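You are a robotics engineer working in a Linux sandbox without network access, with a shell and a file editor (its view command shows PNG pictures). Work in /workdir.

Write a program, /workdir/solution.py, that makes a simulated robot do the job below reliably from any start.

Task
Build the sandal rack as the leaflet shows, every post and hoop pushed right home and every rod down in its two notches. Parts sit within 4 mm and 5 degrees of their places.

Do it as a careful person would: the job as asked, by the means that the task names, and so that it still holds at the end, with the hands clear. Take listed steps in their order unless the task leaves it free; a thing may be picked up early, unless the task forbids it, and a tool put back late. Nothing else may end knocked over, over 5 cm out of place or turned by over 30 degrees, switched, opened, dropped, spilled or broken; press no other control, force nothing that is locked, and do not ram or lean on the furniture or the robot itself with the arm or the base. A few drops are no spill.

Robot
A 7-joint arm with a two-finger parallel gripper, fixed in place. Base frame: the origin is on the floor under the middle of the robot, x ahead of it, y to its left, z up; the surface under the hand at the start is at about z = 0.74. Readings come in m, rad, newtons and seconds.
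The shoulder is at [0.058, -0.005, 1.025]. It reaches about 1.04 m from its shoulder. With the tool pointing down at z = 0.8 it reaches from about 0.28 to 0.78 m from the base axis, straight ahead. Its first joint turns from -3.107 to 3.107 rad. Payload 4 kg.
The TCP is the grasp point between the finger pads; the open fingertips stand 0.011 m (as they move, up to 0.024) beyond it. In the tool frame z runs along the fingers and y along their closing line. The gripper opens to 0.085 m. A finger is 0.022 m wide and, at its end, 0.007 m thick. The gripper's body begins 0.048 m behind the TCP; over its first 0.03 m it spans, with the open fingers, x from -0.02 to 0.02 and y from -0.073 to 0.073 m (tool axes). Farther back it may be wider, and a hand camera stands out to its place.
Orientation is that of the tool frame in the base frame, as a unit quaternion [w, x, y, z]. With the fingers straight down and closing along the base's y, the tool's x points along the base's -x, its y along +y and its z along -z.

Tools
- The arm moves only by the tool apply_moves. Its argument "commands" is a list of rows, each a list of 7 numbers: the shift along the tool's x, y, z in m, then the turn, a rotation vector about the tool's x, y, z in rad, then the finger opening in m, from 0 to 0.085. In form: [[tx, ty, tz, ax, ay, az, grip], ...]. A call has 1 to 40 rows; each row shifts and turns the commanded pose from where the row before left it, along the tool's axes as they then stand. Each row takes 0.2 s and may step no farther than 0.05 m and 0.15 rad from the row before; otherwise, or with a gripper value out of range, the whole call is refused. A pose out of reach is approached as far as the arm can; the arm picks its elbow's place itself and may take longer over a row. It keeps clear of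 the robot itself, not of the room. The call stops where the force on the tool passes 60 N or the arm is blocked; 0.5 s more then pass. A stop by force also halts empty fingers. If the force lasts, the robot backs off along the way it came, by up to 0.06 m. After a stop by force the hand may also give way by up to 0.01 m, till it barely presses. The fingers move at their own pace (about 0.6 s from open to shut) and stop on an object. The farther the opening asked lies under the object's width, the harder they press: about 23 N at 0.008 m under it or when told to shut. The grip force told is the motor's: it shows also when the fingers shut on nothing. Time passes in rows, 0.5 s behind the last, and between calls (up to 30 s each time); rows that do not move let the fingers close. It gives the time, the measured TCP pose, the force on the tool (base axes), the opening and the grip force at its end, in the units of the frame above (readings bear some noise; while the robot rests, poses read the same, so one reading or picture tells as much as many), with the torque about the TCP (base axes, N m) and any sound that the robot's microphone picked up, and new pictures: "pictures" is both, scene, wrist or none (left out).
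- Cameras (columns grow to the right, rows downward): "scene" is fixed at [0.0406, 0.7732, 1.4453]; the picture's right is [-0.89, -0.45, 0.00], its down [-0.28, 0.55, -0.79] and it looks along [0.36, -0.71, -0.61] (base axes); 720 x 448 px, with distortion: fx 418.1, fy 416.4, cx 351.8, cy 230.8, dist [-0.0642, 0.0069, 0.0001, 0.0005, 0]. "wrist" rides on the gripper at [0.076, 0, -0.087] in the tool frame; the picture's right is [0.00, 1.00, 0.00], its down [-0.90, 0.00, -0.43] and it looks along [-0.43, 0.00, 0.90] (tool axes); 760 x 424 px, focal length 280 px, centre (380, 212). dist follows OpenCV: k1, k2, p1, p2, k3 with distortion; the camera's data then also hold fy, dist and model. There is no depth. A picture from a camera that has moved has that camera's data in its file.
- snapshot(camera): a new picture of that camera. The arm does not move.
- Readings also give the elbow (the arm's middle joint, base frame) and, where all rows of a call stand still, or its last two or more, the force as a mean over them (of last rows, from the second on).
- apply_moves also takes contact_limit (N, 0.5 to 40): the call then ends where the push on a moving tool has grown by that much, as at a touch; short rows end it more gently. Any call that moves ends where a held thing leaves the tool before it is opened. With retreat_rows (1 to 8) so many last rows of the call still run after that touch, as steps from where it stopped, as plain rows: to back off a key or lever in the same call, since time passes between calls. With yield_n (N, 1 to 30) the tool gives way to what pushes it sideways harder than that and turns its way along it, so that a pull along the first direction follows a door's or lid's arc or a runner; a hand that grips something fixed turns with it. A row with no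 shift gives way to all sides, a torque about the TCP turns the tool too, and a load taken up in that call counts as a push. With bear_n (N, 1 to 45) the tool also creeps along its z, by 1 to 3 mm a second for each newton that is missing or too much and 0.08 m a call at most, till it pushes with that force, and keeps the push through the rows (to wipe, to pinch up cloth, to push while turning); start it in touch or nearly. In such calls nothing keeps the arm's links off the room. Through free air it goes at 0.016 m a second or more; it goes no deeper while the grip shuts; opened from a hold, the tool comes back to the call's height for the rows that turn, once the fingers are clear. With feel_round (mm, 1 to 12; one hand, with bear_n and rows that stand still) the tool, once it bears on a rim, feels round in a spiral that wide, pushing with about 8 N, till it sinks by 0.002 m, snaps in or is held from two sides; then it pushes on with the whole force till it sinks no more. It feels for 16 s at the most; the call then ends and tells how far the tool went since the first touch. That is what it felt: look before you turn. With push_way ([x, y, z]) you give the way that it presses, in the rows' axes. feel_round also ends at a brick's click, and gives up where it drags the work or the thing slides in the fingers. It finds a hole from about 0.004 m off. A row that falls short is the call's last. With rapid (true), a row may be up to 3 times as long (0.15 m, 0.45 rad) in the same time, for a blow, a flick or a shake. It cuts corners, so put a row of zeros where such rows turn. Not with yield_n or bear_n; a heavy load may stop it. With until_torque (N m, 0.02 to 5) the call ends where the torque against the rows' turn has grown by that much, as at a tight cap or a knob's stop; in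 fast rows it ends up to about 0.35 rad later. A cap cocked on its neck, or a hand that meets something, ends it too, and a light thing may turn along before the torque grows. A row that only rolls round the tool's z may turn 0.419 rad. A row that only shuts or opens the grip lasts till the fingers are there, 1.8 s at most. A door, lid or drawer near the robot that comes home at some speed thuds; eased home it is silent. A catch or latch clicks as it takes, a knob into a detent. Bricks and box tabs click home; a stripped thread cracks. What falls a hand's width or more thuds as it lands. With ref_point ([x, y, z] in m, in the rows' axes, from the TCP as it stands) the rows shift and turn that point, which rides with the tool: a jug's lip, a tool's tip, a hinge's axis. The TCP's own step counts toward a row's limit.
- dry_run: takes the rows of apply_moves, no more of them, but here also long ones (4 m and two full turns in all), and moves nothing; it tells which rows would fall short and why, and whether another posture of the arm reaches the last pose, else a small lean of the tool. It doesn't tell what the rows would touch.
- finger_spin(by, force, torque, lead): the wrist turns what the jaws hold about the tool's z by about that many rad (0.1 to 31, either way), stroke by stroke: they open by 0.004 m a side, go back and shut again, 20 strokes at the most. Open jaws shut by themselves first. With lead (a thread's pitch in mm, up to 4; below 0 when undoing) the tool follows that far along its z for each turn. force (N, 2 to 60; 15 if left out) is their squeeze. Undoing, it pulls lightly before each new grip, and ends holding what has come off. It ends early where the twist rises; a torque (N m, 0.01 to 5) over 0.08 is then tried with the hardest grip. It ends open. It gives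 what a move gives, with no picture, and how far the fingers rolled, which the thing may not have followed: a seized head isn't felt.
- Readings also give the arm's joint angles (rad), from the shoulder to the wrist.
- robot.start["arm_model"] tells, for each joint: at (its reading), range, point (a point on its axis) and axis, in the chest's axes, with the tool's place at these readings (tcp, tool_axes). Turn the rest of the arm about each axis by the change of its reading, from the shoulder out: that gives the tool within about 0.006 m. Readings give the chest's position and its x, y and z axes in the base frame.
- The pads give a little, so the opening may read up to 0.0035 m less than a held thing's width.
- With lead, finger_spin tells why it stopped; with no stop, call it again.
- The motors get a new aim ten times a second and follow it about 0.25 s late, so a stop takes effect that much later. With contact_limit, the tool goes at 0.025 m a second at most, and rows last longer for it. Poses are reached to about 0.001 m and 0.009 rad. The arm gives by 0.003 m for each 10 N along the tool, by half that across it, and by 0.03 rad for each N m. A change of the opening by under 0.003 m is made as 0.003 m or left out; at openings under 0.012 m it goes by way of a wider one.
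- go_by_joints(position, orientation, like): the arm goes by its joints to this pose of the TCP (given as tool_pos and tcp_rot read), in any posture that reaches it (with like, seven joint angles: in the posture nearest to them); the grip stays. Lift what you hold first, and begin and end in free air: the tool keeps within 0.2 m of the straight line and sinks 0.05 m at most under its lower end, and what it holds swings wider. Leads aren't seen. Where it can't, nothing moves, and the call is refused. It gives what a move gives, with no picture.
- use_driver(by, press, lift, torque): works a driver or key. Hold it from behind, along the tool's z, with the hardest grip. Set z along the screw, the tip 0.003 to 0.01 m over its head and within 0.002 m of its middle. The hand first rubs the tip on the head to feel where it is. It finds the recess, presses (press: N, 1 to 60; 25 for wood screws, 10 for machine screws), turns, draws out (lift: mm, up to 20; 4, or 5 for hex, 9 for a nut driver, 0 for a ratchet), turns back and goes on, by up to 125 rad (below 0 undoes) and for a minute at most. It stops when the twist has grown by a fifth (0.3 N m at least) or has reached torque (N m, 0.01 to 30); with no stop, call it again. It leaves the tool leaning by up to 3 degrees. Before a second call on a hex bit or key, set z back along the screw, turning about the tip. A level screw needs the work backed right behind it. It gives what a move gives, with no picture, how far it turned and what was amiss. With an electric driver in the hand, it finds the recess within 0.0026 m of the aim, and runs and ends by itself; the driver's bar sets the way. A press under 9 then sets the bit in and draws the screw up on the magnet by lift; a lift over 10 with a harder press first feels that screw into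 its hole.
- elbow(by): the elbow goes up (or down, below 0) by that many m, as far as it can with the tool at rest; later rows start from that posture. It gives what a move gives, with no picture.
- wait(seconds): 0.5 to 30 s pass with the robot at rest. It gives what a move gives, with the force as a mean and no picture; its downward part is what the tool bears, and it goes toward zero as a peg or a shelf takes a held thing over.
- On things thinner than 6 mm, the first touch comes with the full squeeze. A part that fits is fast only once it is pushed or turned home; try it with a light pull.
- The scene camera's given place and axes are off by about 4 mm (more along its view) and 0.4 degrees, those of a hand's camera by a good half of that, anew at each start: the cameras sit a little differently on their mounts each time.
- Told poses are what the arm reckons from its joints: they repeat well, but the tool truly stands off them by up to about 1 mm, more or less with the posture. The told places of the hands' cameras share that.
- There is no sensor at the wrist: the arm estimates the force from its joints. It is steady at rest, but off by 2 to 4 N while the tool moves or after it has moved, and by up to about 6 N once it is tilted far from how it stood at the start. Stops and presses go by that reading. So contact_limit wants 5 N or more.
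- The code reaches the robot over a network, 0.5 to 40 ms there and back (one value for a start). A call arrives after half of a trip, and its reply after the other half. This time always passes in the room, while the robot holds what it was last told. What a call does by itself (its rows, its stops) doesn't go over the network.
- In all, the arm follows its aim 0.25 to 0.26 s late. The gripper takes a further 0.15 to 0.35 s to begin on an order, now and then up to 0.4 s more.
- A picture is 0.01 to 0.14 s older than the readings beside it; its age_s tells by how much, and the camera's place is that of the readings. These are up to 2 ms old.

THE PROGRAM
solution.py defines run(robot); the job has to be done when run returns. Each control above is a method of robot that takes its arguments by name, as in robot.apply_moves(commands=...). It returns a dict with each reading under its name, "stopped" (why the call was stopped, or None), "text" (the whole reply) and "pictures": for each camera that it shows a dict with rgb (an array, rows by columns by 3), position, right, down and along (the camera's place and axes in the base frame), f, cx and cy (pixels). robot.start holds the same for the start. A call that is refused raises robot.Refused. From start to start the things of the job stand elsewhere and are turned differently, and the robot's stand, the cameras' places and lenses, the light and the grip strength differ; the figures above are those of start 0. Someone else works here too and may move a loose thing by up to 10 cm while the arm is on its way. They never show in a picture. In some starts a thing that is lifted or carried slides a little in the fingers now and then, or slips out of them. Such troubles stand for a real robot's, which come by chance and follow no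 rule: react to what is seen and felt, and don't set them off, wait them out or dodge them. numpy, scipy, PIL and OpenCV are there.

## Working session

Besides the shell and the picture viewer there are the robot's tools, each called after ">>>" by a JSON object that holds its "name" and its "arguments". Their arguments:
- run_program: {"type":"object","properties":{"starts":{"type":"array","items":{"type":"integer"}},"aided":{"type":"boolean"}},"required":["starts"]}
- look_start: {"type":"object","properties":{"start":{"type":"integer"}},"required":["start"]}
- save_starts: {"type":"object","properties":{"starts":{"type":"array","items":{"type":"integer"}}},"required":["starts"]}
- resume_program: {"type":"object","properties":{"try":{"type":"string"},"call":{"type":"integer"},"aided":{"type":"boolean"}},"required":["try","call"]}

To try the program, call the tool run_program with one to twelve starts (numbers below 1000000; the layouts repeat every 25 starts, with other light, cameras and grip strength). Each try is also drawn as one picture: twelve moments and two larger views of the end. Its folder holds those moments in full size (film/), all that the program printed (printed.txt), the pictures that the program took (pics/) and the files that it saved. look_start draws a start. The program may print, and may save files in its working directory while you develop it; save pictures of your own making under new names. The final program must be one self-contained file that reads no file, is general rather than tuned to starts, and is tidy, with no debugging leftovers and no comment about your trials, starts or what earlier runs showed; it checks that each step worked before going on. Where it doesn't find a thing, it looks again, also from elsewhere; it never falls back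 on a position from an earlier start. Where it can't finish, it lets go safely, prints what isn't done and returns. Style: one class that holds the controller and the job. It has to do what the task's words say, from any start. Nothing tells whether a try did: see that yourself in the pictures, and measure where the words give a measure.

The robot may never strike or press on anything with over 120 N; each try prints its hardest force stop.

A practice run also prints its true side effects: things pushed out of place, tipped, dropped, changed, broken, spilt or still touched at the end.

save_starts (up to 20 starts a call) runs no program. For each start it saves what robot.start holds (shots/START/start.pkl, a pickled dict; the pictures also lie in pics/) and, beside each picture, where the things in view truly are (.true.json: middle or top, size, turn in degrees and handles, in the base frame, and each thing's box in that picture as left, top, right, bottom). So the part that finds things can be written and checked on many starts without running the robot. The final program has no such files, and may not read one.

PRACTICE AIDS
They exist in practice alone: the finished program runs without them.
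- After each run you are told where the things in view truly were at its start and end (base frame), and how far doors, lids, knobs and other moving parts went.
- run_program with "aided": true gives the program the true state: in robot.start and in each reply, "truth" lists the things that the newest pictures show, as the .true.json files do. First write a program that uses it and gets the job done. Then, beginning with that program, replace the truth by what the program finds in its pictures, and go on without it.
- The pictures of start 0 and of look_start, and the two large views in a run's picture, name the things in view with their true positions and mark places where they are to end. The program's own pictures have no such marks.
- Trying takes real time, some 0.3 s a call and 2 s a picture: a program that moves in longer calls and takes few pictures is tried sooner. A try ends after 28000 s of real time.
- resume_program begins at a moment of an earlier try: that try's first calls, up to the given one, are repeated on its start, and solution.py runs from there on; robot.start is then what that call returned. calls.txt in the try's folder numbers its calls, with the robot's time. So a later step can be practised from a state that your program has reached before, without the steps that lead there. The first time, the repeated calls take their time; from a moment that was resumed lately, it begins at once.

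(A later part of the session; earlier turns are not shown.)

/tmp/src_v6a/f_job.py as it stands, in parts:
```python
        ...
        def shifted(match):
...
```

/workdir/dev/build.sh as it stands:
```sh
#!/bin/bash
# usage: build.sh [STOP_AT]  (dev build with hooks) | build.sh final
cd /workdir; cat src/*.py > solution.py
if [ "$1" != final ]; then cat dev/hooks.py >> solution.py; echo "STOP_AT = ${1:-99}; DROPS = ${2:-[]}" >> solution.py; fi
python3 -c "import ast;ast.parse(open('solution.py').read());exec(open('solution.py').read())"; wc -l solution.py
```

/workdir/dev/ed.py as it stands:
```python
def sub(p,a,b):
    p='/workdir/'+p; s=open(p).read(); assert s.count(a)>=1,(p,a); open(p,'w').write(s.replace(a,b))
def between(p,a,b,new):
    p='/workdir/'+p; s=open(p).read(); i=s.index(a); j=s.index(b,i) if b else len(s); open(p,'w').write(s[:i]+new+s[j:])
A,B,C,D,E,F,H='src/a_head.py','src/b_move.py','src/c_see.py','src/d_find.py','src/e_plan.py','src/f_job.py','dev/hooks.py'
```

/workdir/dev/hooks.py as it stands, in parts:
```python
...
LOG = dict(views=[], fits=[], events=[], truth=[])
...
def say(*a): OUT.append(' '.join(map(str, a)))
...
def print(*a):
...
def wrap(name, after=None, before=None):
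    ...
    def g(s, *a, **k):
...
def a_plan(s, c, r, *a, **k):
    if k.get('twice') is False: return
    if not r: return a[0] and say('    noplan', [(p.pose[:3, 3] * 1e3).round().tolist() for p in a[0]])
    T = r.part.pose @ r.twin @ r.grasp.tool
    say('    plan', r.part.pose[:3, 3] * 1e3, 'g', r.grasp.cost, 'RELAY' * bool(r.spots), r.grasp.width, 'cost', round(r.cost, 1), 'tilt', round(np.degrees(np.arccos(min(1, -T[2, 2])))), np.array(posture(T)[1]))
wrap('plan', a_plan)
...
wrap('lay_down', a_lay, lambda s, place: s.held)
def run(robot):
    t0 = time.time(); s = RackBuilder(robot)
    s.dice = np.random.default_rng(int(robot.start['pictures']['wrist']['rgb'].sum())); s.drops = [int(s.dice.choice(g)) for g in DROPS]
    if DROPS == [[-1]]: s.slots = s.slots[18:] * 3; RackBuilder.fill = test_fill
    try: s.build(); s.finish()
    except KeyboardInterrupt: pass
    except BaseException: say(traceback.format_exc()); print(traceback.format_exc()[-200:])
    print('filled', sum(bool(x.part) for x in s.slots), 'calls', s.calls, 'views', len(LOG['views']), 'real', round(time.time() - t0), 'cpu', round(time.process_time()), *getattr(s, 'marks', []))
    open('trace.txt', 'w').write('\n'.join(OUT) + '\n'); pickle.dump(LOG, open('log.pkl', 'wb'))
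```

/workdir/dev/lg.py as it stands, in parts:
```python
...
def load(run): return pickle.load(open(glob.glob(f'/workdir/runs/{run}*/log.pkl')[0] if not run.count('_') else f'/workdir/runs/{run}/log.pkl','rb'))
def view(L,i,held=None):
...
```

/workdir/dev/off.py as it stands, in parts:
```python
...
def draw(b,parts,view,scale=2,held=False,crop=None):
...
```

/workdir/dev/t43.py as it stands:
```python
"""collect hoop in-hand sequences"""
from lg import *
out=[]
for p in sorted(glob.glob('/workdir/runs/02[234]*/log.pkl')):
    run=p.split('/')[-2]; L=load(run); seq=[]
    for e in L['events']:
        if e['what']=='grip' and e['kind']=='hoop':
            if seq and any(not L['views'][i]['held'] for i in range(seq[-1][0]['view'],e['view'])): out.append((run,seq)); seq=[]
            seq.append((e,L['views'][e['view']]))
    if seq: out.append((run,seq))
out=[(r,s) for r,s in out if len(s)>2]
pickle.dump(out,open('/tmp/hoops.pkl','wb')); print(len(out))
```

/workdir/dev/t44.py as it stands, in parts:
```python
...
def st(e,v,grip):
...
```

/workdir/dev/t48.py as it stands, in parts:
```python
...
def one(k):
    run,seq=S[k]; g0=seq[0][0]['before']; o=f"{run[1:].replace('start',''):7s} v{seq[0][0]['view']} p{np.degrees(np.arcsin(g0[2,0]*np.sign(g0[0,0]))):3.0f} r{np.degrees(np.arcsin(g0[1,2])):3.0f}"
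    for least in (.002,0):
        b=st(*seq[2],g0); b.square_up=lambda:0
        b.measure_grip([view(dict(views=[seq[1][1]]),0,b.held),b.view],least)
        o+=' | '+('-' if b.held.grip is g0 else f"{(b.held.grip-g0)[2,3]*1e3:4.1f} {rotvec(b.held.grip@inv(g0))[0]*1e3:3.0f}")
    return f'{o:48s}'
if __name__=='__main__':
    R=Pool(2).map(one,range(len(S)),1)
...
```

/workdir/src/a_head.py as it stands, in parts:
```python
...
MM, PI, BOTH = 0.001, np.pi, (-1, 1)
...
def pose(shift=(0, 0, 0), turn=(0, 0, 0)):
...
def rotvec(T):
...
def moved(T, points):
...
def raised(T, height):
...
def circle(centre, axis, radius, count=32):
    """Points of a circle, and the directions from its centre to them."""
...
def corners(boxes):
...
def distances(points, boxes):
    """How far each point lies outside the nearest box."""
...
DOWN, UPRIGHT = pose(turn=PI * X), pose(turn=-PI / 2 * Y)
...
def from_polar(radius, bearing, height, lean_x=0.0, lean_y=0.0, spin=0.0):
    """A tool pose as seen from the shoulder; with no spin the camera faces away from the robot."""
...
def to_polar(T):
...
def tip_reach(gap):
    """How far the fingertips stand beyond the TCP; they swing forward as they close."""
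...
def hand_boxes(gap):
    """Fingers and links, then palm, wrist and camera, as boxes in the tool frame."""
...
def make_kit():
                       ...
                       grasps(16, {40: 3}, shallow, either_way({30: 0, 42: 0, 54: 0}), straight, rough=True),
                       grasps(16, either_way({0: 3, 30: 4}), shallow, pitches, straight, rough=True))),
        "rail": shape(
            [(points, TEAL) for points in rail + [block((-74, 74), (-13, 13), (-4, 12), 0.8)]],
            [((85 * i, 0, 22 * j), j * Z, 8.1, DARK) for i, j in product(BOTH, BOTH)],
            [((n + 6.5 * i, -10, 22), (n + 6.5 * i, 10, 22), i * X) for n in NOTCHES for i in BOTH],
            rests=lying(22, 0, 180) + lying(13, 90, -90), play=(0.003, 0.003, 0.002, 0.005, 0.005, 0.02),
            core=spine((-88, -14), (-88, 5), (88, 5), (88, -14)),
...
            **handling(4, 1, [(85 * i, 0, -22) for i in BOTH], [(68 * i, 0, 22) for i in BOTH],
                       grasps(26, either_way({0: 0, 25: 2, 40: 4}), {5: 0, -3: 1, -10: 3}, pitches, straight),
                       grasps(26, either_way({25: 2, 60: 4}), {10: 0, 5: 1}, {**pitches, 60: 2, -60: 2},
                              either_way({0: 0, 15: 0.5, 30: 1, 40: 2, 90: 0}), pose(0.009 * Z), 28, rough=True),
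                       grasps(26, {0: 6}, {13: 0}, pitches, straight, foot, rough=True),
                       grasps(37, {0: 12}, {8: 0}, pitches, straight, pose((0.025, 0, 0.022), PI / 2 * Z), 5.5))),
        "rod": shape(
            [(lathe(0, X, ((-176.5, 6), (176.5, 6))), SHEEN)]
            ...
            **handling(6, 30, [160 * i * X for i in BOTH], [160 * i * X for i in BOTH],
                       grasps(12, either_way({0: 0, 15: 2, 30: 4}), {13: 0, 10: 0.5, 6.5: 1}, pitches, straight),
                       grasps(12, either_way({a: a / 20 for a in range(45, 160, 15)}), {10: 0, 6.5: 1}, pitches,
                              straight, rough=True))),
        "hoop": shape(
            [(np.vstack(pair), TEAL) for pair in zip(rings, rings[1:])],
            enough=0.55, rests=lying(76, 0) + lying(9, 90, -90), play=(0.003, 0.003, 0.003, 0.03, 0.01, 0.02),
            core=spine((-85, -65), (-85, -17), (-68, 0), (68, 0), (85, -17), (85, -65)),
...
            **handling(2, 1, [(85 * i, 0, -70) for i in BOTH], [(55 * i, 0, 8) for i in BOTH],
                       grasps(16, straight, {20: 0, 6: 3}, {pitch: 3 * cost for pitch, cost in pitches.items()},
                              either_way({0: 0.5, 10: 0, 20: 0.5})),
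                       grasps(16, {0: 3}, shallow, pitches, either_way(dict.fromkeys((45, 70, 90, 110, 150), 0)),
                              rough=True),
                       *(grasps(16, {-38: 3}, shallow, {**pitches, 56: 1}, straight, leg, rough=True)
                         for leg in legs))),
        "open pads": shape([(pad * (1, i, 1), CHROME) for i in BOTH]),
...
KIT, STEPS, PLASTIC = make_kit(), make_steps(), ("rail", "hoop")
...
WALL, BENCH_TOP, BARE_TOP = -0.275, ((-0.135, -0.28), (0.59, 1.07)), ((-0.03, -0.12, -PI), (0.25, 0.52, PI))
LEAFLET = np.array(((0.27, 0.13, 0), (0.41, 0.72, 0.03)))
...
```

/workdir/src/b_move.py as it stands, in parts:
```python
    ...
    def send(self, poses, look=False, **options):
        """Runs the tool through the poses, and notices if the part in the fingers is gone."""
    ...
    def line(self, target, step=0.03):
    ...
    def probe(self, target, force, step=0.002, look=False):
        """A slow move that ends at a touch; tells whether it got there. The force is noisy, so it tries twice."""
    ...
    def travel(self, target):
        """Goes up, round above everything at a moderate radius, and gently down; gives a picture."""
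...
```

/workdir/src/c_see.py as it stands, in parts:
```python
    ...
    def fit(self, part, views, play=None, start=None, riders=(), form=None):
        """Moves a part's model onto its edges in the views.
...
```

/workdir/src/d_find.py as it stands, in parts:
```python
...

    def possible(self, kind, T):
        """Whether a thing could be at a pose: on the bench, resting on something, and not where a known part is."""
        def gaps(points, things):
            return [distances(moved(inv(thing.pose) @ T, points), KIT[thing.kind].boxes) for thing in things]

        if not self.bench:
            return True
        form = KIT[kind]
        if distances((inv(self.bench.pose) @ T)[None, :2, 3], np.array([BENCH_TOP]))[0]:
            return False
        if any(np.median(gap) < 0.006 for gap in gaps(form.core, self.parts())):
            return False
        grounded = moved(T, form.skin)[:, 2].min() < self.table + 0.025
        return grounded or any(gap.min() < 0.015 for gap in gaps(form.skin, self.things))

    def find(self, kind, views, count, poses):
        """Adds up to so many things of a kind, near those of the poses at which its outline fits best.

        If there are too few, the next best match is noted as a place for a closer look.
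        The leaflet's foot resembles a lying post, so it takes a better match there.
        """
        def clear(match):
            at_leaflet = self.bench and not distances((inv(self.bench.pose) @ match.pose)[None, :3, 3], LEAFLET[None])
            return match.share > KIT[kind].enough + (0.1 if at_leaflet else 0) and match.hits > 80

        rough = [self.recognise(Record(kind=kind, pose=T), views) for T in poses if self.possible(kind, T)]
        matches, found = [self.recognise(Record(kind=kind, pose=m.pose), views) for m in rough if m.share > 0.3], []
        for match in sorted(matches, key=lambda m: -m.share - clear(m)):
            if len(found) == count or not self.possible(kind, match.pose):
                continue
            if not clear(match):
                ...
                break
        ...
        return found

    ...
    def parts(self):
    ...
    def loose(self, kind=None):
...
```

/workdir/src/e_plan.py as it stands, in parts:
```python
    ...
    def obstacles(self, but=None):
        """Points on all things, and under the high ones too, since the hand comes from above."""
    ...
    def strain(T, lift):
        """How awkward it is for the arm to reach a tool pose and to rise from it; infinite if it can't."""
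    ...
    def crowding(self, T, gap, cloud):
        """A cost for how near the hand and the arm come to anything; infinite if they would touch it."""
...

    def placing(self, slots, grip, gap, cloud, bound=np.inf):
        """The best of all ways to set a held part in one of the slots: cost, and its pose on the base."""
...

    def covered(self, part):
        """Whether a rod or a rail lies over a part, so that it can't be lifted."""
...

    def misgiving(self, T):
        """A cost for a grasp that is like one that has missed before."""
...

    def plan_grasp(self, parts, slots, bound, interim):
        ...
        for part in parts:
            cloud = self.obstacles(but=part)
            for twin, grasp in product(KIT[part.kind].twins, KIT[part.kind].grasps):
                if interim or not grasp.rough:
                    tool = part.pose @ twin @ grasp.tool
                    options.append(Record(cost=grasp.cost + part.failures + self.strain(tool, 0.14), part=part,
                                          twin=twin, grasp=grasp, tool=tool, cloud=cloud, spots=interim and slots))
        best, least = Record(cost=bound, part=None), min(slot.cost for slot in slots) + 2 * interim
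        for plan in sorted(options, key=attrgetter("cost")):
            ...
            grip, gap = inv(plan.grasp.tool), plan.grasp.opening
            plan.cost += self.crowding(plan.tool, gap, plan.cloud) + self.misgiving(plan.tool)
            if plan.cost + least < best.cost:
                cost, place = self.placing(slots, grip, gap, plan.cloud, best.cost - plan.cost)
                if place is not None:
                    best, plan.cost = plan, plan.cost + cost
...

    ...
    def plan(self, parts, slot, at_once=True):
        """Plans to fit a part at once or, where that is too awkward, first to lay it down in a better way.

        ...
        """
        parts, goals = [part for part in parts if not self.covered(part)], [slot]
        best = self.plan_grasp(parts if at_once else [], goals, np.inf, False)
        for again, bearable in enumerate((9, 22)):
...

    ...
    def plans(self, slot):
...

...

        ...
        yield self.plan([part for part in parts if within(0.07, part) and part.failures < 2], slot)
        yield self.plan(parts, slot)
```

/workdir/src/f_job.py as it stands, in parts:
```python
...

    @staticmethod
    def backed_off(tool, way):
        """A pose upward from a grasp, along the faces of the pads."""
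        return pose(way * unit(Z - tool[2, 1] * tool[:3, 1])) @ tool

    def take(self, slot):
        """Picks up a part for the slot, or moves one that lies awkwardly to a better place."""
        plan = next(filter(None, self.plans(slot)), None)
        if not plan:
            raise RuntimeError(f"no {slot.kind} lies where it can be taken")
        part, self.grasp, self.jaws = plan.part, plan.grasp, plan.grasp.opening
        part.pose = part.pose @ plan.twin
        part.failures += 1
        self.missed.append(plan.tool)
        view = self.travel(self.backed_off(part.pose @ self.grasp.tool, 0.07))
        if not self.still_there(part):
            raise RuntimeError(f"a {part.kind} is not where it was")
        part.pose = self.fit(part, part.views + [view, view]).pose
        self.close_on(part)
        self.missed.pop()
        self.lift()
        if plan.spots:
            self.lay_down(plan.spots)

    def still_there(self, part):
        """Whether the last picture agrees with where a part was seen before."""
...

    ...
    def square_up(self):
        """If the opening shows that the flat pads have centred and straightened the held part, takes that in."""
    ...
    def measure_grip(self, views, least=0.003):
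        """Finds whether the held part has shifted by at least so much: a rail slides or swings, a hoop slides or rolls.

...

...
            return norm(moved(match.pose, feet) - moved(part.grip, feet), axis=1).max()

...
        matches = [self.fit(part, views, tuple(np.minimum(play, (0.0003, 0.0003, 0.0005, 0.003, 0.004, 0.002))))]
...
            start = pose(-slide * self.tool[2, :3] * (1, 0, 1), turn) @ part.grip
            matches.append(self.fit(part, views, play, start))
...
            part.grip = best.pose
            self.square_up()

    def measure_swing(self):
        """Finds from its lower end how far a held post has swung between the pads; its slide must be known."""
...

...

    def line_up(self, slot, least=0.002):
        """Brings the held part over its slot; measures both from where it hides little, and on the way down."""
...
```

View /workdir/pics/a.png

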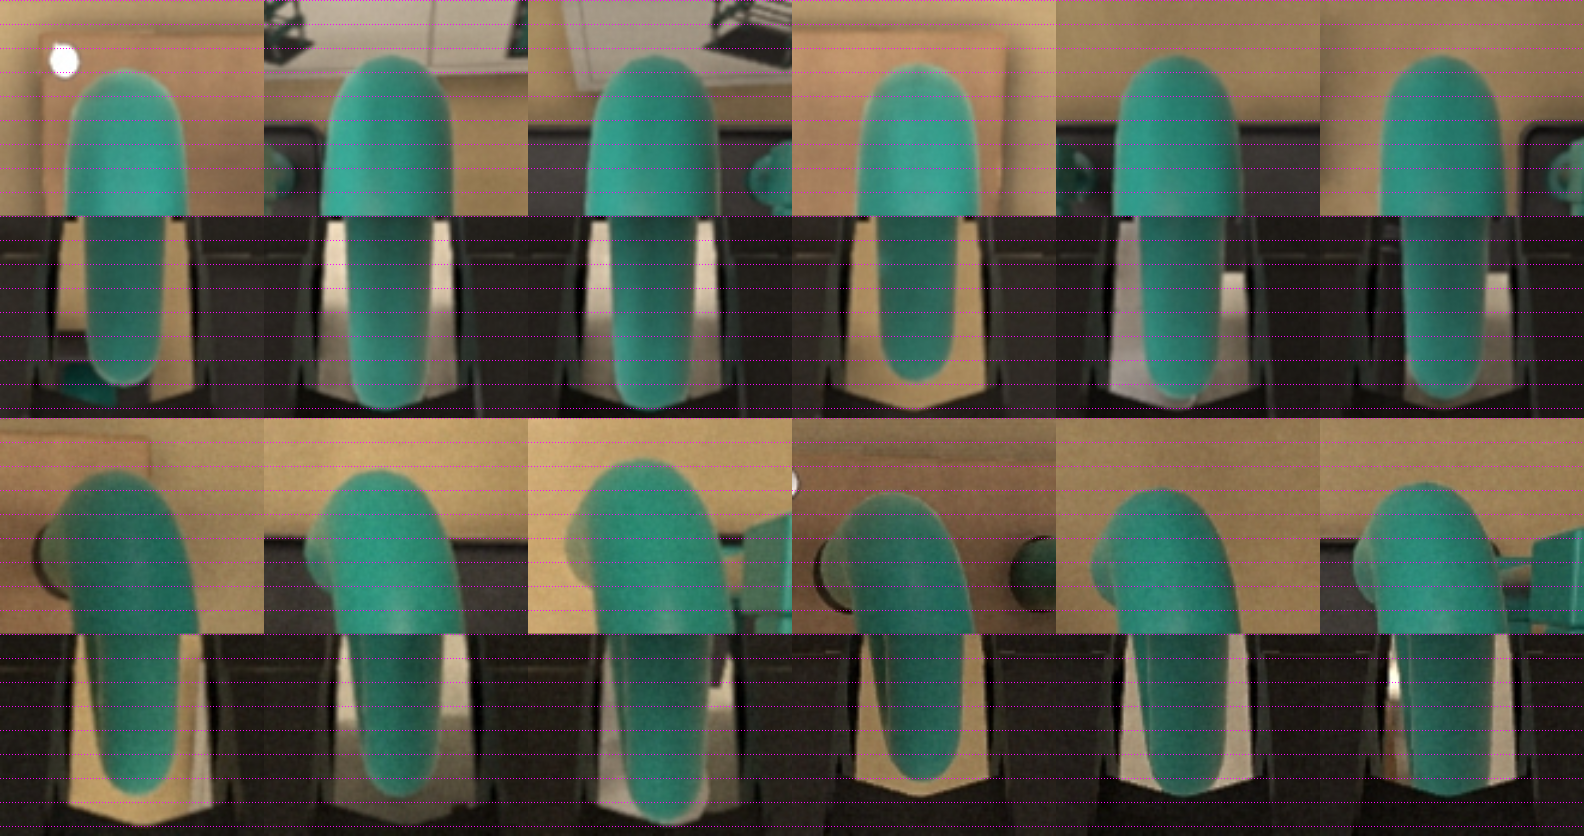

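```bash
cd /workdir/dev; cat > tt.py <<'EOF'
from ed import *
between(F,'''        def shifted(match):''','''    def measure_swing''','''        def shift(match):
            return norm(moved(match.pose, feet) - moved(part.grip, feet), axis=1).max()

        play = KIT[part.kind].wobble
        matches = [self.fit(part, views, tuple(np.minimum(play, (0.0003, 0.0003, 0.0005, 0.003, 0.004, 0.002))))]
        for slide, turn in product((-0.008, 0, 0.008, 0.016, 0.024), KIT[part.kind].turns):
            start = pose(-slide * self.tool[2, :3] * (1, 0, 1)) @ part.grip @ pose(turn=turn)
            matches.append(self.fit(part, views, play, start))
        best = max(matches, key=lambda match: match.share - min(25 * shift(match), 0.12))
        if best.share > 0.5 and shift(best) > least:
            part.grip = best.pose
            self.square_up()

''')
sub(F,'''pose(-slide * self.tool[2, :3] * (1, 0, 1)) @ part.grip @ pose(turn=turn)''','''pose(-slide * self.tool[2, :3] * (1, 0, 1), turn) @ part.grip''')
sub(A,'''pivot=Y, wobble=(0.002, 0.0005, 0.003, 0.01, 0.06, 0.004),''','''turns=np.linspace(-0.2 * Y, 0.2 * Y, 3), wobble=(0.002, 0.0005, 0.003, 0.01, 0.06, 0.004),''')
sub(A,'''pivot=X, wobble=(0, 0.0005, 0.003, 0.05, 0, 0.01),''','''turns=np.linspace(-0.3 * X, 0.3 * X, 9), wobble=(0, 0.0005, 0.003, 0.015, 0.002, 0.01),''')
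EOF
python3 tt.py; ./build.sh; sed -i '/run,seq=\[s for s in S/,$d' t48.py; OMP_NUM_THREADS=1 python3 t48.py; sed "s/=='hoop'/=='rail'/; s/hoops.pkl/rails.pkl/" t43.py > /tmp/t43r.py; PYTHONPATH=. python3 /tmp/t43r.py; cat > t51.py <<'EOF'
from t44 import *
S=pickle.load(open('/tmp/rails.pkl','rb'))
def d(g,g0): return '-' if np.allclose(g,g0) else ' '.join(f'{x:.0f}' for x in np.r_[(g-g0)[[0,2],3]*1e3,rotvec(g@inv(g0))[1]*1e3])
def one(k):
    run,seq=S[k]; g0=seq[1][0]['before']; o=[d(seq[2][0]['after'],g0)]
    for least in (.002,):
        b=st(*seq[2],g0); b.square_up=lambda:0; b.held.kind='rail'
        b.measure_grip([view(dict(views=[seq[1][1]]),0,b.held),b.view],least); o.append(d(b.held.grip,g0))
    return f"{run[1:].replace('start',''):7s} v{seq[0][0]['view']} "+' | '.join(o) if set(o)!={'-'} else ''
if __name__=='__main__':
    for r in Pool(2).map(one,range(len(S)),1):
        if r: print(r)
EOF
OMP_NUM_THREADS=1 python3 t51.py
```

```text
1501 solution.py
22_13   v204 p -0 r 10 | - | -1.2 -12            22_13   v228 p-12 r-10 |  4.4  88 |  4.4  88     22_20   v218 p -0 r 10 | - |  0.1  -0           
22_20   v280 p  0 r -0 |  3.9  10 |  3.9  10     22_22   v186 p  0 r  0 | - |  0.8  -9            22_22   v231 p 12 r -0 | - |  0.8  -1           
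22_24   v315 p 12 r 10 | - |  1.1  17            22_24   v332 p -0 r -0 | - | -0.7 -12            22_24   v368 p 12 r -0 |  1.9   5 |  1.9   5    
22_5    v260 p  0 r  0 | - | -0.0  -1            22_5    v323 p -0 r -0 | - |  0.8  -1            22_5    v367 p 12 r  0 | - |  0.3   1           
23_12   v253 p  0 r 10 |  2.8  68 |  2.8  68     23_12   v326 p -0 r -0 | - |  0.9   2            23_7    v184 p -0 r 10 | - |  0.4  10           
23_7    v194 p 12 r 10 | - |  0.0   1            23_8    v312 p  0 r  0 | - |  1.0   9            23_8    v322 p  0 r -0 | - |  0.3   0           
24_100  v170 p  0 r 10 | - | -0.3   5            24_100  v179 p  0 r  9 | - | -0.6   7            24_101  v197 p  0 r -0 | - |  0.3  24           
24_101  v207 p 12 r -0 | - |  0.7   1            24_102  v169 p  0 r 10 | -3.3   5 | -3.3   5     24_102  v178 p 12 r 10 | - |  0.1   4           
24_103  v154 p  0 r 10 | - |  0.8  22            24_103  v163 p 12 r 10 | - |  0.7   2            24_104  v237 p -0 r 10 | - | -0.0  21           
24_104  v246 p 12 r 10 |  1.3  28 |  1.3  28     24_105  v190 p  0 r -0 | - |  0.3   1            24_105  v205 p -0 r 10 | - | -0.2  24           
24_106  v160 p  0 r 10 | - | -0.4   5            24_106  v169 p -0 r 10 | - | -0.5   5            24_107  v187 p -0 r 10 | -0.1  29 | -0.1  29    
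24_107  v268 p 12 r 10 | -0.9  37 | -0.9  37     24_107  v339 p  0 r -0 | - |  0.6  -1            24_107  v363 p  0 r  0 |  0.3 -52 |  0.3 -52    
24_107  v385 p -0 r  0 | - |  0.5  -6            24_108  v172 p  0 r  0 | - | -0.3 -13            24_108  v186 p 12 r  0 | - |  0.9  -9           
24_109  v215 p -0 r  0 | -5.9 -13 | -5.9 -13     24_109  v225 p -0 r -0 | -3.5  22 | -3.5  22     24_110  v167 p  0 r 10 | - | -0.2   7           
24_110  v177 p 12 r 10 | - |  0.5  10            24_111  v162 p  0 r  0 | - | -0.5  -6            24_111  v172 p -0 r -0 | - |  0.2  -1           Traceback (most recent call last):
  File "/tmp/t43r.py", line 2, in <module>
    from lg import *
  File "/workdir/dev/lg.py", line 2, in <module>
    from off import *
  File "/workdir/dev/off.py", line 3, in <module>
    from mont import mont
  File "/workdir/dev/mont.py", line 1, in <module>
    import sys, cv2, numpy as np
ModuleNotFoundError: No module named 'cv2'
Traceback (most recent call last):
  File "/workdir/dev/t51.py", line 2, in <module>
    S=pickle.load(open('/tmp/rails.pkl','rb'))
                  ~~~~^^^^^^^^^^^^^^^^^^^^^^^
FileNotFoundError: [Errno 2] No such file or directory: '/tmp/rails.pkl'
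```

```bash
cd /workdir/dev; cp /tmp/t43r.py t43r.py; python3 t43r.py; OMP_NUM_THREADS=1 python3 t51.py
```

```text
99
22_13   v53 0 4 37 | -
22_20   v43 - | -0 2 -8
22_20   v154 - | -1 3 -8
22_24   v244 - | -1 2 12
22_8    v85 - | -1 1 -14
23_10   v44 - | -0 1 -12
23_10   v78 - | -0 1 -12
23_12   v77 - | -0 1 -9
23_13   v43 - | -1 1 -14
23_16   v62 - | -1 1 -15
23_18   v97 2 6 -16 | -
23_18   v214 - | -0 1 -13
23_23   v86 -1 2 -19 | -1 2 -17
23_8    v44 - | -1 1 -6
23_8    v54 -0 6 -4 | -1 7 -12
24_101  v139 -1 1 -17 | -
24_102  v128 -1 4 -2 | -1 4 -8
24_103  v45 - | -1 1 -10
24_108  v132 - | -0 1 -14
24_109  v61 -1 4 -10 | -1 4 -1
```

```bash
cd /workdir/dev; cat > tt.py <<'EOF'
from ed import *
sub(F,'''            return norm(moved(match.pose, feet) - moved(part.grip, feet), axis=1).max()
''','''            return norm((moved(match.pose, feet) - moved(part.grip, feet)) * (1, 1.5, 1), axis=1).max()
''')
sub(F,'min(25 * shift(match), 0.12)','min(17 * shift(match), 0.12)')
sub(F,'def line_up(self, slot, least=0.002)','def line_up(self, slot, least=0.003)')
EOF
python3 tt.py; ./build.sh; cat > t51.py <<'EOF'
from t44 import *
kind=sys.argv[1]
S=pickle.load(open(f'/tmp/{kind}s.pkl','rb'))
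def d(g,g0): return '-' if np.allclose(g,g0) else ' '.join(f'{x:.0f}' for x in np.r_[(g-g0)[[0,2],3]*1e3,rotvec(g@inv(g0))[int(kind=='rail')]*1e3])
def one(k):
    run,seq=S[k]; g0=seq[1][0]['before']; o=[]
    b=st(*seq[2],g0); b.square_up=lambda:0; b.held.kind=kind; V=[view(dict(views=[seq[1][1]]),0,b.held),b.view]
    b.measure_grip(V); o.append(d(b.held.grip,g0)); b.held.grip=g0
    for v in V: b.measure_grip([v]); o.append(d(b.held.grip,g0))
    return f"{run[1:].replace('start',''):7s} v{seq[0][0]['view']} "+' | '.join(o) if set(o)!={'-'} else ''
if __name__=='__main__':
    for r in Pool(2).map(one,range(len(S)),1):
        if r: print(r)
EOF
export OMP_NUM_THREADS=1; python3 t51.py rail; echo; python3 t51.py hoop
```

```text
1501 solution.py
22_20   v154 -1 3 -8 | -1 3 -8 | -1 3 -8
22_24   v244 -1 2 12 | - | -
23_18   v97 - | - | 2 6 -15
23_18   v214 - | - | -1 1 -18
23_23   v86 -1 2 -17 | -1 2 -18 | -1 2 -18
23_8    v54 -1 7 -12 | -0 6 -4 | -0 6 -4
24_101  v44 - | -1 1 -13 | -1 1 -13
24_101  v139 - | -1 1 -17 | -1 1 -17
24_102  v128 -1 4 -8 | -1 4 -11 | -1 4 -11
24_107  v147 - | -1 1 -17 | -1 1 -17
24_109  v61 -1 4 -1 | -1 4 -2 | -1 4 -2
24_110  v127 - | -1 5 32 | -1 5 32

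22_13   v228 -0 5 83 | 1 8 49 | -0 5 44
22_24   v332 - | - | -0 2 -13
22_24   v368 - | - | 0 4 -3
23_12   v253 -0 -1 28 | - | -
24_100  v179 - | - | 0 -6 13
24_102  v169 -0 -4 -9 | -0 -3 -3 | -0 -3 -3
24_102  v178 - | -0 2 30 | -0 2 30
24_107  v187 0 -0 25 | - | 0 0 25
24_107  v268 0 -2 39 | 0 -2 43 | 0 -2 43
24_107  v363 0 0 -48 | 0 0 -41 | 0 0 -41
24_109  v215 0 -6 -14 | 0 -6 -14 | 0 -6 -14
24_109  v225 -0 -3 25 | -0 -3 18 | -0 -3 18
```

```bash
cd /workdir/dev; cp -r ../src /tmp/src_v6b; cat > tt.py <<'EOF'
from ed import *
between(D,'''    def possible(self, kind, T):''','''    def find(self''','''    @staticmethod
    def gaps(points, things):
        """For each thing, how far the points are from it."""
        return [distances(moved(inv(thing.pose), points), KIT[thing.kind].boxes) for thing in things]

    def outside(self, area, T):
        """How far a pose is outside an area of the bench."""
        place = (inv(self.bench.pose) @ T)[:2, 3]
        return norm(place - np.clip(place, area[0][:2], area[1][:2]))

    def possible(self, kind, T):
        """Whether a thing could be at a pose: on the bench, resting on something, and not where a known part is."""
        if not self.bench:
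            return True
        core, surface = moved(T, KIT[kind].core), moved(T, KIT[kind].skin)
        if self.outside(BENCH_TOP, T) or any(np.median(gap) < 0.006 for gap in self.gaps(core, self.parts())):
            return False
        grounded = surface[:, 2].min() < self.table + 0.025
        return grounded or np.min(self.gaps(surface, self.things)) < 0.015

''')
sub(D,'''self.bench and not distances((inv(self.bench.pose) @ match.pose)[None, :3, 3], LEAFLET[None])''','''self.bench and not self.outside(LEAFLET, match.pose)''')
between(E,'''    def covered(self, part):''','''    def misgiving''','''    def can_slide(self, part, shift):
        """Whether a part could be shifted in a straight line without running into anything."""
        core, others = moved(part.pose, KIT[part.kind].core), [thing for thing in self.things if thing is not part]
        room = np.array([np.min(self.gaps(core + step, others), 1) for step in np.linspace(0 * X, shift, 15)])
        return (room >= np.minimum(0.7 * room[0], 0.012)).all()

    def way_out(self, part):
        """The lengthwise shift that gets a part out from under any rod or rail; None if there is none."""
        bars = [moved(t.pose, KIT[t.kind].core) for t in self.things if t.kind in ("rod", "rail") and t is not part]
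        for length in (0, 0.04, -0.04, 0.08, -0.08, 0.13, -0.13):
            shift = np.clip(length * part.pose[:3, 0], (-1, -1, 0), (1, 1, 0.03))
            ways = np.vstack(bars + [0 * Z])[:, None] - moved(part.pose, KIT[part.kind].core) - shift
            covered = ((norm(ways[..., :2], axis=2) < 0.016 + abs(length) / 5) & (ways[..., 2] > 0.008)).any()
            if not covered and (not length or self.can_slide(part, shift)):
                return pose(shift)
        return None

''')
sub(E,'''            cloud = self.obstacles(but=part)
            for twin, grasp in product(KIT[part.kind].twins, KIT[part.kind].grasps):
                if interim or not grasp.rough:
                    tool = part.pose @ twin @ grasp.tool
                    options.append(Record(cost=grasp.cost + part.failures + self.strain(tool, 0.14), part=part,
                                          twin=twin, grasp=grasp, tool=tool, cloud=cloud, spots=interim and slots))
''','''            cloud, draw = self.obstacles(but=part), self.way_out(part)
            for twin, grasp in product(KIT[part.kind].twins, KIT[part.kind].grasps):
                if draw is not None and (interim or not grasp.rough):
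                    tool = part.pose @ twin @ grasp.tool
                    cost = grasp.cost + part.failures + self.strain(tool, 0.14) + 100 * norm(draw[:3, 3])
                    options.append(Record(cost=cost, part=part, twin=twin, grasp=grasp, tool=tool, draw=draw,
                                          cloud=cloud, spots=interim and slots))
''')
sub(E,'''            plan.cost += self.crowding(plan.tool, gap, plan.cloud) + self.misgiving(plan.tool)
''','''            plan.cost += self.crowding(plan.tool, gap, plan.cloud) + self.misgiving(plan.tool)
            if plan.draw[:3, 3].any():
                plan.cost += self.stroke(plan.tool, plan.draw[:3, 3], gap, plan.cloud)
''')
sub(E,'''    def placing(self''','''    def stroke(self, T, shift, gap, cloud):
        """The cost of the worst place on a straight move of the hand."""
        poses = [pose(step) @ T for step in np.linspace(0 * X, shift, 8)]
        return max(self.strain(tool, 0.07) + self.crowding(tool, gap, cloud) for tool in poses)

    def placing(self''')
sub(E,'''        parts, goals = [part for part in parts if not self.covered(part)], [slot]
''','''        goals = [slot]
''')
sub(E,'''        yield self.plan(parts, slot)
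''','''        yield self.plan(parts, slot)

    def shoves(self, part, slot):
        """Straight pushes with the shut fingertips after which a part could be taken: first and last tool pose."""
        rest, core = part.pose, moved(part.pose, KIT[part.kind].core)
        others, everything, middle = self.obstacles(but=part), self.obstacles(), core.mean(0)
        for length, way in product((0.06, 0.12, 0.2), circle(0, Z, 1, 16)[1]):
            goal = pose(length * way) @ rest
            if self.outside(BARE_TOP, goal) > self.outside(BARE_TOP, rest) or not self.can_slide(part, length * way):
                continue
            rear = min(core[abs((core - middle) @ np.cross(Z, way)) < 0.02], key=way.dot)
            for lead, lean, spin in product((0.035, 0.06), (0, -0.4, -0.8), (0, PI / 2, -PI / 2)):
                tips = pose(middle + ((rear - middle) @ way - lead) * way) @ DOWN
                hand = from_polar(*to_polar(tips)[:3], 0, lean, spin) @ pose(-tip_reach(0) * Z)
                hand = raised(hand, rear[2] - 0.004 - moved(hand, corners(hand_boxes(0)))[:, 2].min())
                shift = (length + lead - 0.02) * way
                if self.crowding(hand, 0, everything) < np.inf and self.stroke(hand, shift, 0, others) < np.inf:
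                    part.pose = goal
                    helps, part.pose = self.plan([part], slot), rest
                    if helps:
                        yield hand, pose(shift) @ hand
                    break
''')
sub(F,'''            raise RuntimeError(f"no {slot.kind} lies where it can be taken")
''','''            self.shove(slot)
            raise RuntimeError(f"no {slot.kind} lay where it could be taken")
''')
sub(F,'''        self.missed.pop()
''','''        self.missed.pop()
        if plan.draw[:3, 3].any():
            self.probe(plan.draw @ self.tool, 8, 0.004)
''')
sub(F,'''    def still_there(self''','''    def shove(self, slot):
        """Pushes a part that is hemmed in or out of reach to a better place, if there is a way."""
        for first, last in (push for part in self.loose(slot.kind) for push in self.shoves(part, slot)):
            self.jaws = 0
            self.travel(raised(first, 0.05))
            if self.probe(first, 6, 0.004):
                self.probe(last, 8, 0.003)
            return self.send(self.line(raised(self.tool, 0.06), 0.015))

    def still_there(self''')
sub(H,'''def run(robot):''','''def b_shove(s, slot): say('  SHOVE', s.calls); LOG['events'].append(dict(what='shove', view=-1, kind=slot.kind, table=s.table, things=[(t.kind, t.pose, [x.part is t for x in s.slots]) for t in s.things]))
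wrap('shove', None, b_shove)
def run(robot):''')
sub(H,''''RELAY' * bool(r.spots),''',''''RELAY' * bool(r.spots), f'DRAW {r.draw[:3, 3] * 1e3}' * bool(r.draw[:3, 3].any()),''')
EOF
python3 tt.py; ./build.sh; cat t31.py; cat t9.py | head -40
```

```text
1560 solution.py
"""random fallen parts on the table with the rack built so far: is there a plan?"""
from t9 import *
kind,upto=sys.argv[2],int(sys.argv[3])
for st in (2,7,13,20,11):
    b=layout(st); play(b,upto); slot=b.slots[upto]; part=b.loose(kind)[0]; out=[]
    for k in range(7):
        others=KDTree(b.obstacles(but=part)[:,:2])
        while 1:
            T=pose((*from_polar(rng.uniform(.28,.8),rng.uniform(-1.1,1),0)[:2,3],.739),rng.uniform(-PI,PI)*Z)@KIT[kind].rests[-1]
            if T[0,3]>.27 and others.query(moved(T,KIT[kind].core)[:,:2])[0].min()>.012: break
        part.pose=T; t=time.time(); p=b.plan([part],slot)
        out.append((f'{p.cost:.0f}' if p else f'NONE{T[:2,3]}')+f'({time.time()-t:.0f}s)')
    print(st,*out,flush=True)
from off import *
rng=np.random.default_rng(int(sys.argv[1]) if len(sys.argv)>1 else 0)
def layout(st):
    TT={}
    for c in('scene','wrist'):
        for t in json.load(open(f'/workdir/shots/{st}/pics/000_{c}.true.json'))['things']: TT[(t['name'],tuple(t['centre']))]=t
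    b=blank(); b.things=[Record(kind=k,pose=T,failures=0) for k,T in (truepose(t) for t in TT.values() if t['name'] in('rack base','short post','side rail','shelf rod','end hoop'))]
    b.base=[t for t in b.things if t.kind=='base'][0]
    s=np.max([t.pose[:2,3] for t in b.things if t.kind=='post'],0)-(.027,.075)
    b.bench=Record(kind='rod cradle',pose=pose((*s,.74))); b.things+=[Record(kind='post stand',pose=pose((*s,.74),PI/2*Z)),b.bench]
    b.slots=[Record(step=step,kind=kind,depth=depth*MM,place=place,cost=0,part=None) for step,(kind,depth,places) in enumerate(STEPS,2) for place in places]
    extra=dict(rod=[pose((.225,.80,.009),PI/2*Z)]+CRADLE[::-1][1:],hoop=[pose((.275+d,.82,.076),PI/2*Z) for d in(0,.05)],rail=[pose((.15,.02,.022),PI/2*Z),pose((.15,-.1,.022),PI/2*Z)],post=[])
    b.things=[t for t in b.things if t.kind!='post']; extra['post']=[pose(turn=PI/2*Z)@pose(MM*c)@KIT['post'].rests[0] for c in STAND_HOLES]
    for k in extra: b.things+=[Record(kind=k,failures=0,pose=b.bench.pose@T) for T in extra[k][:max(0,b.missing(k))]]
    return b
def play(b,upto=20):
    out=[]
    for it in range(50):
        slot=next((s for s in b.slots[:upto] if not s.part),None)
        if not slot: return out
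        p=next(filter(None,b.plans(slot)),None)
        if not p: return out+[f'FAIL {slot.kind} {[q.pose[:3,3] for q in b.loose(slot.kind)]}']
        part=p.part; T=p.tool; D=b.base.pose@b.placing(p.spots or [slot],inv(p.grasp.tool),p.grasp.opening,p.cloud)[1]; b.forget(part); b.things.append(part)
        if p.spots: out.append(f'RELAY {part.kind}[g{p.grasp.cost:.1f} {p.cost:.1f} r{to_polar(part.pose)[0]:.2f} tilt{np.degrees(np.arccos(-T[2,2])):.0f} ->{D[:2,3]}]'); part.failures=0
        else:
            slot.part=part
            if p.cost>6: out.append(f'{slot.kind}[g{p.grasp.cost:.1f} {p.cost:.1f} tilt{np.degrees(np.arccos(-T[2,2])):.0f}]')
        part.pose=D
    return out+['FAIL loop']
if __name__=='__main__':
  for st in range(25):
    b=layout(st)
    if len(sys.argv)>1:
        r=max((t for t in b.things if t.kind=='rail'),key=lambda t:norm(t.pose[:2,3])); r.pose=pose(0.08*unit(r.pose[:3,3]*(1,1,0)))@r.pose@pose(turn=rng.normal()*.3*Z)
    t0=time.time(); out=play(b); print(st,f'{time.time()-t0:.0f}s',*out,flush=True)
```

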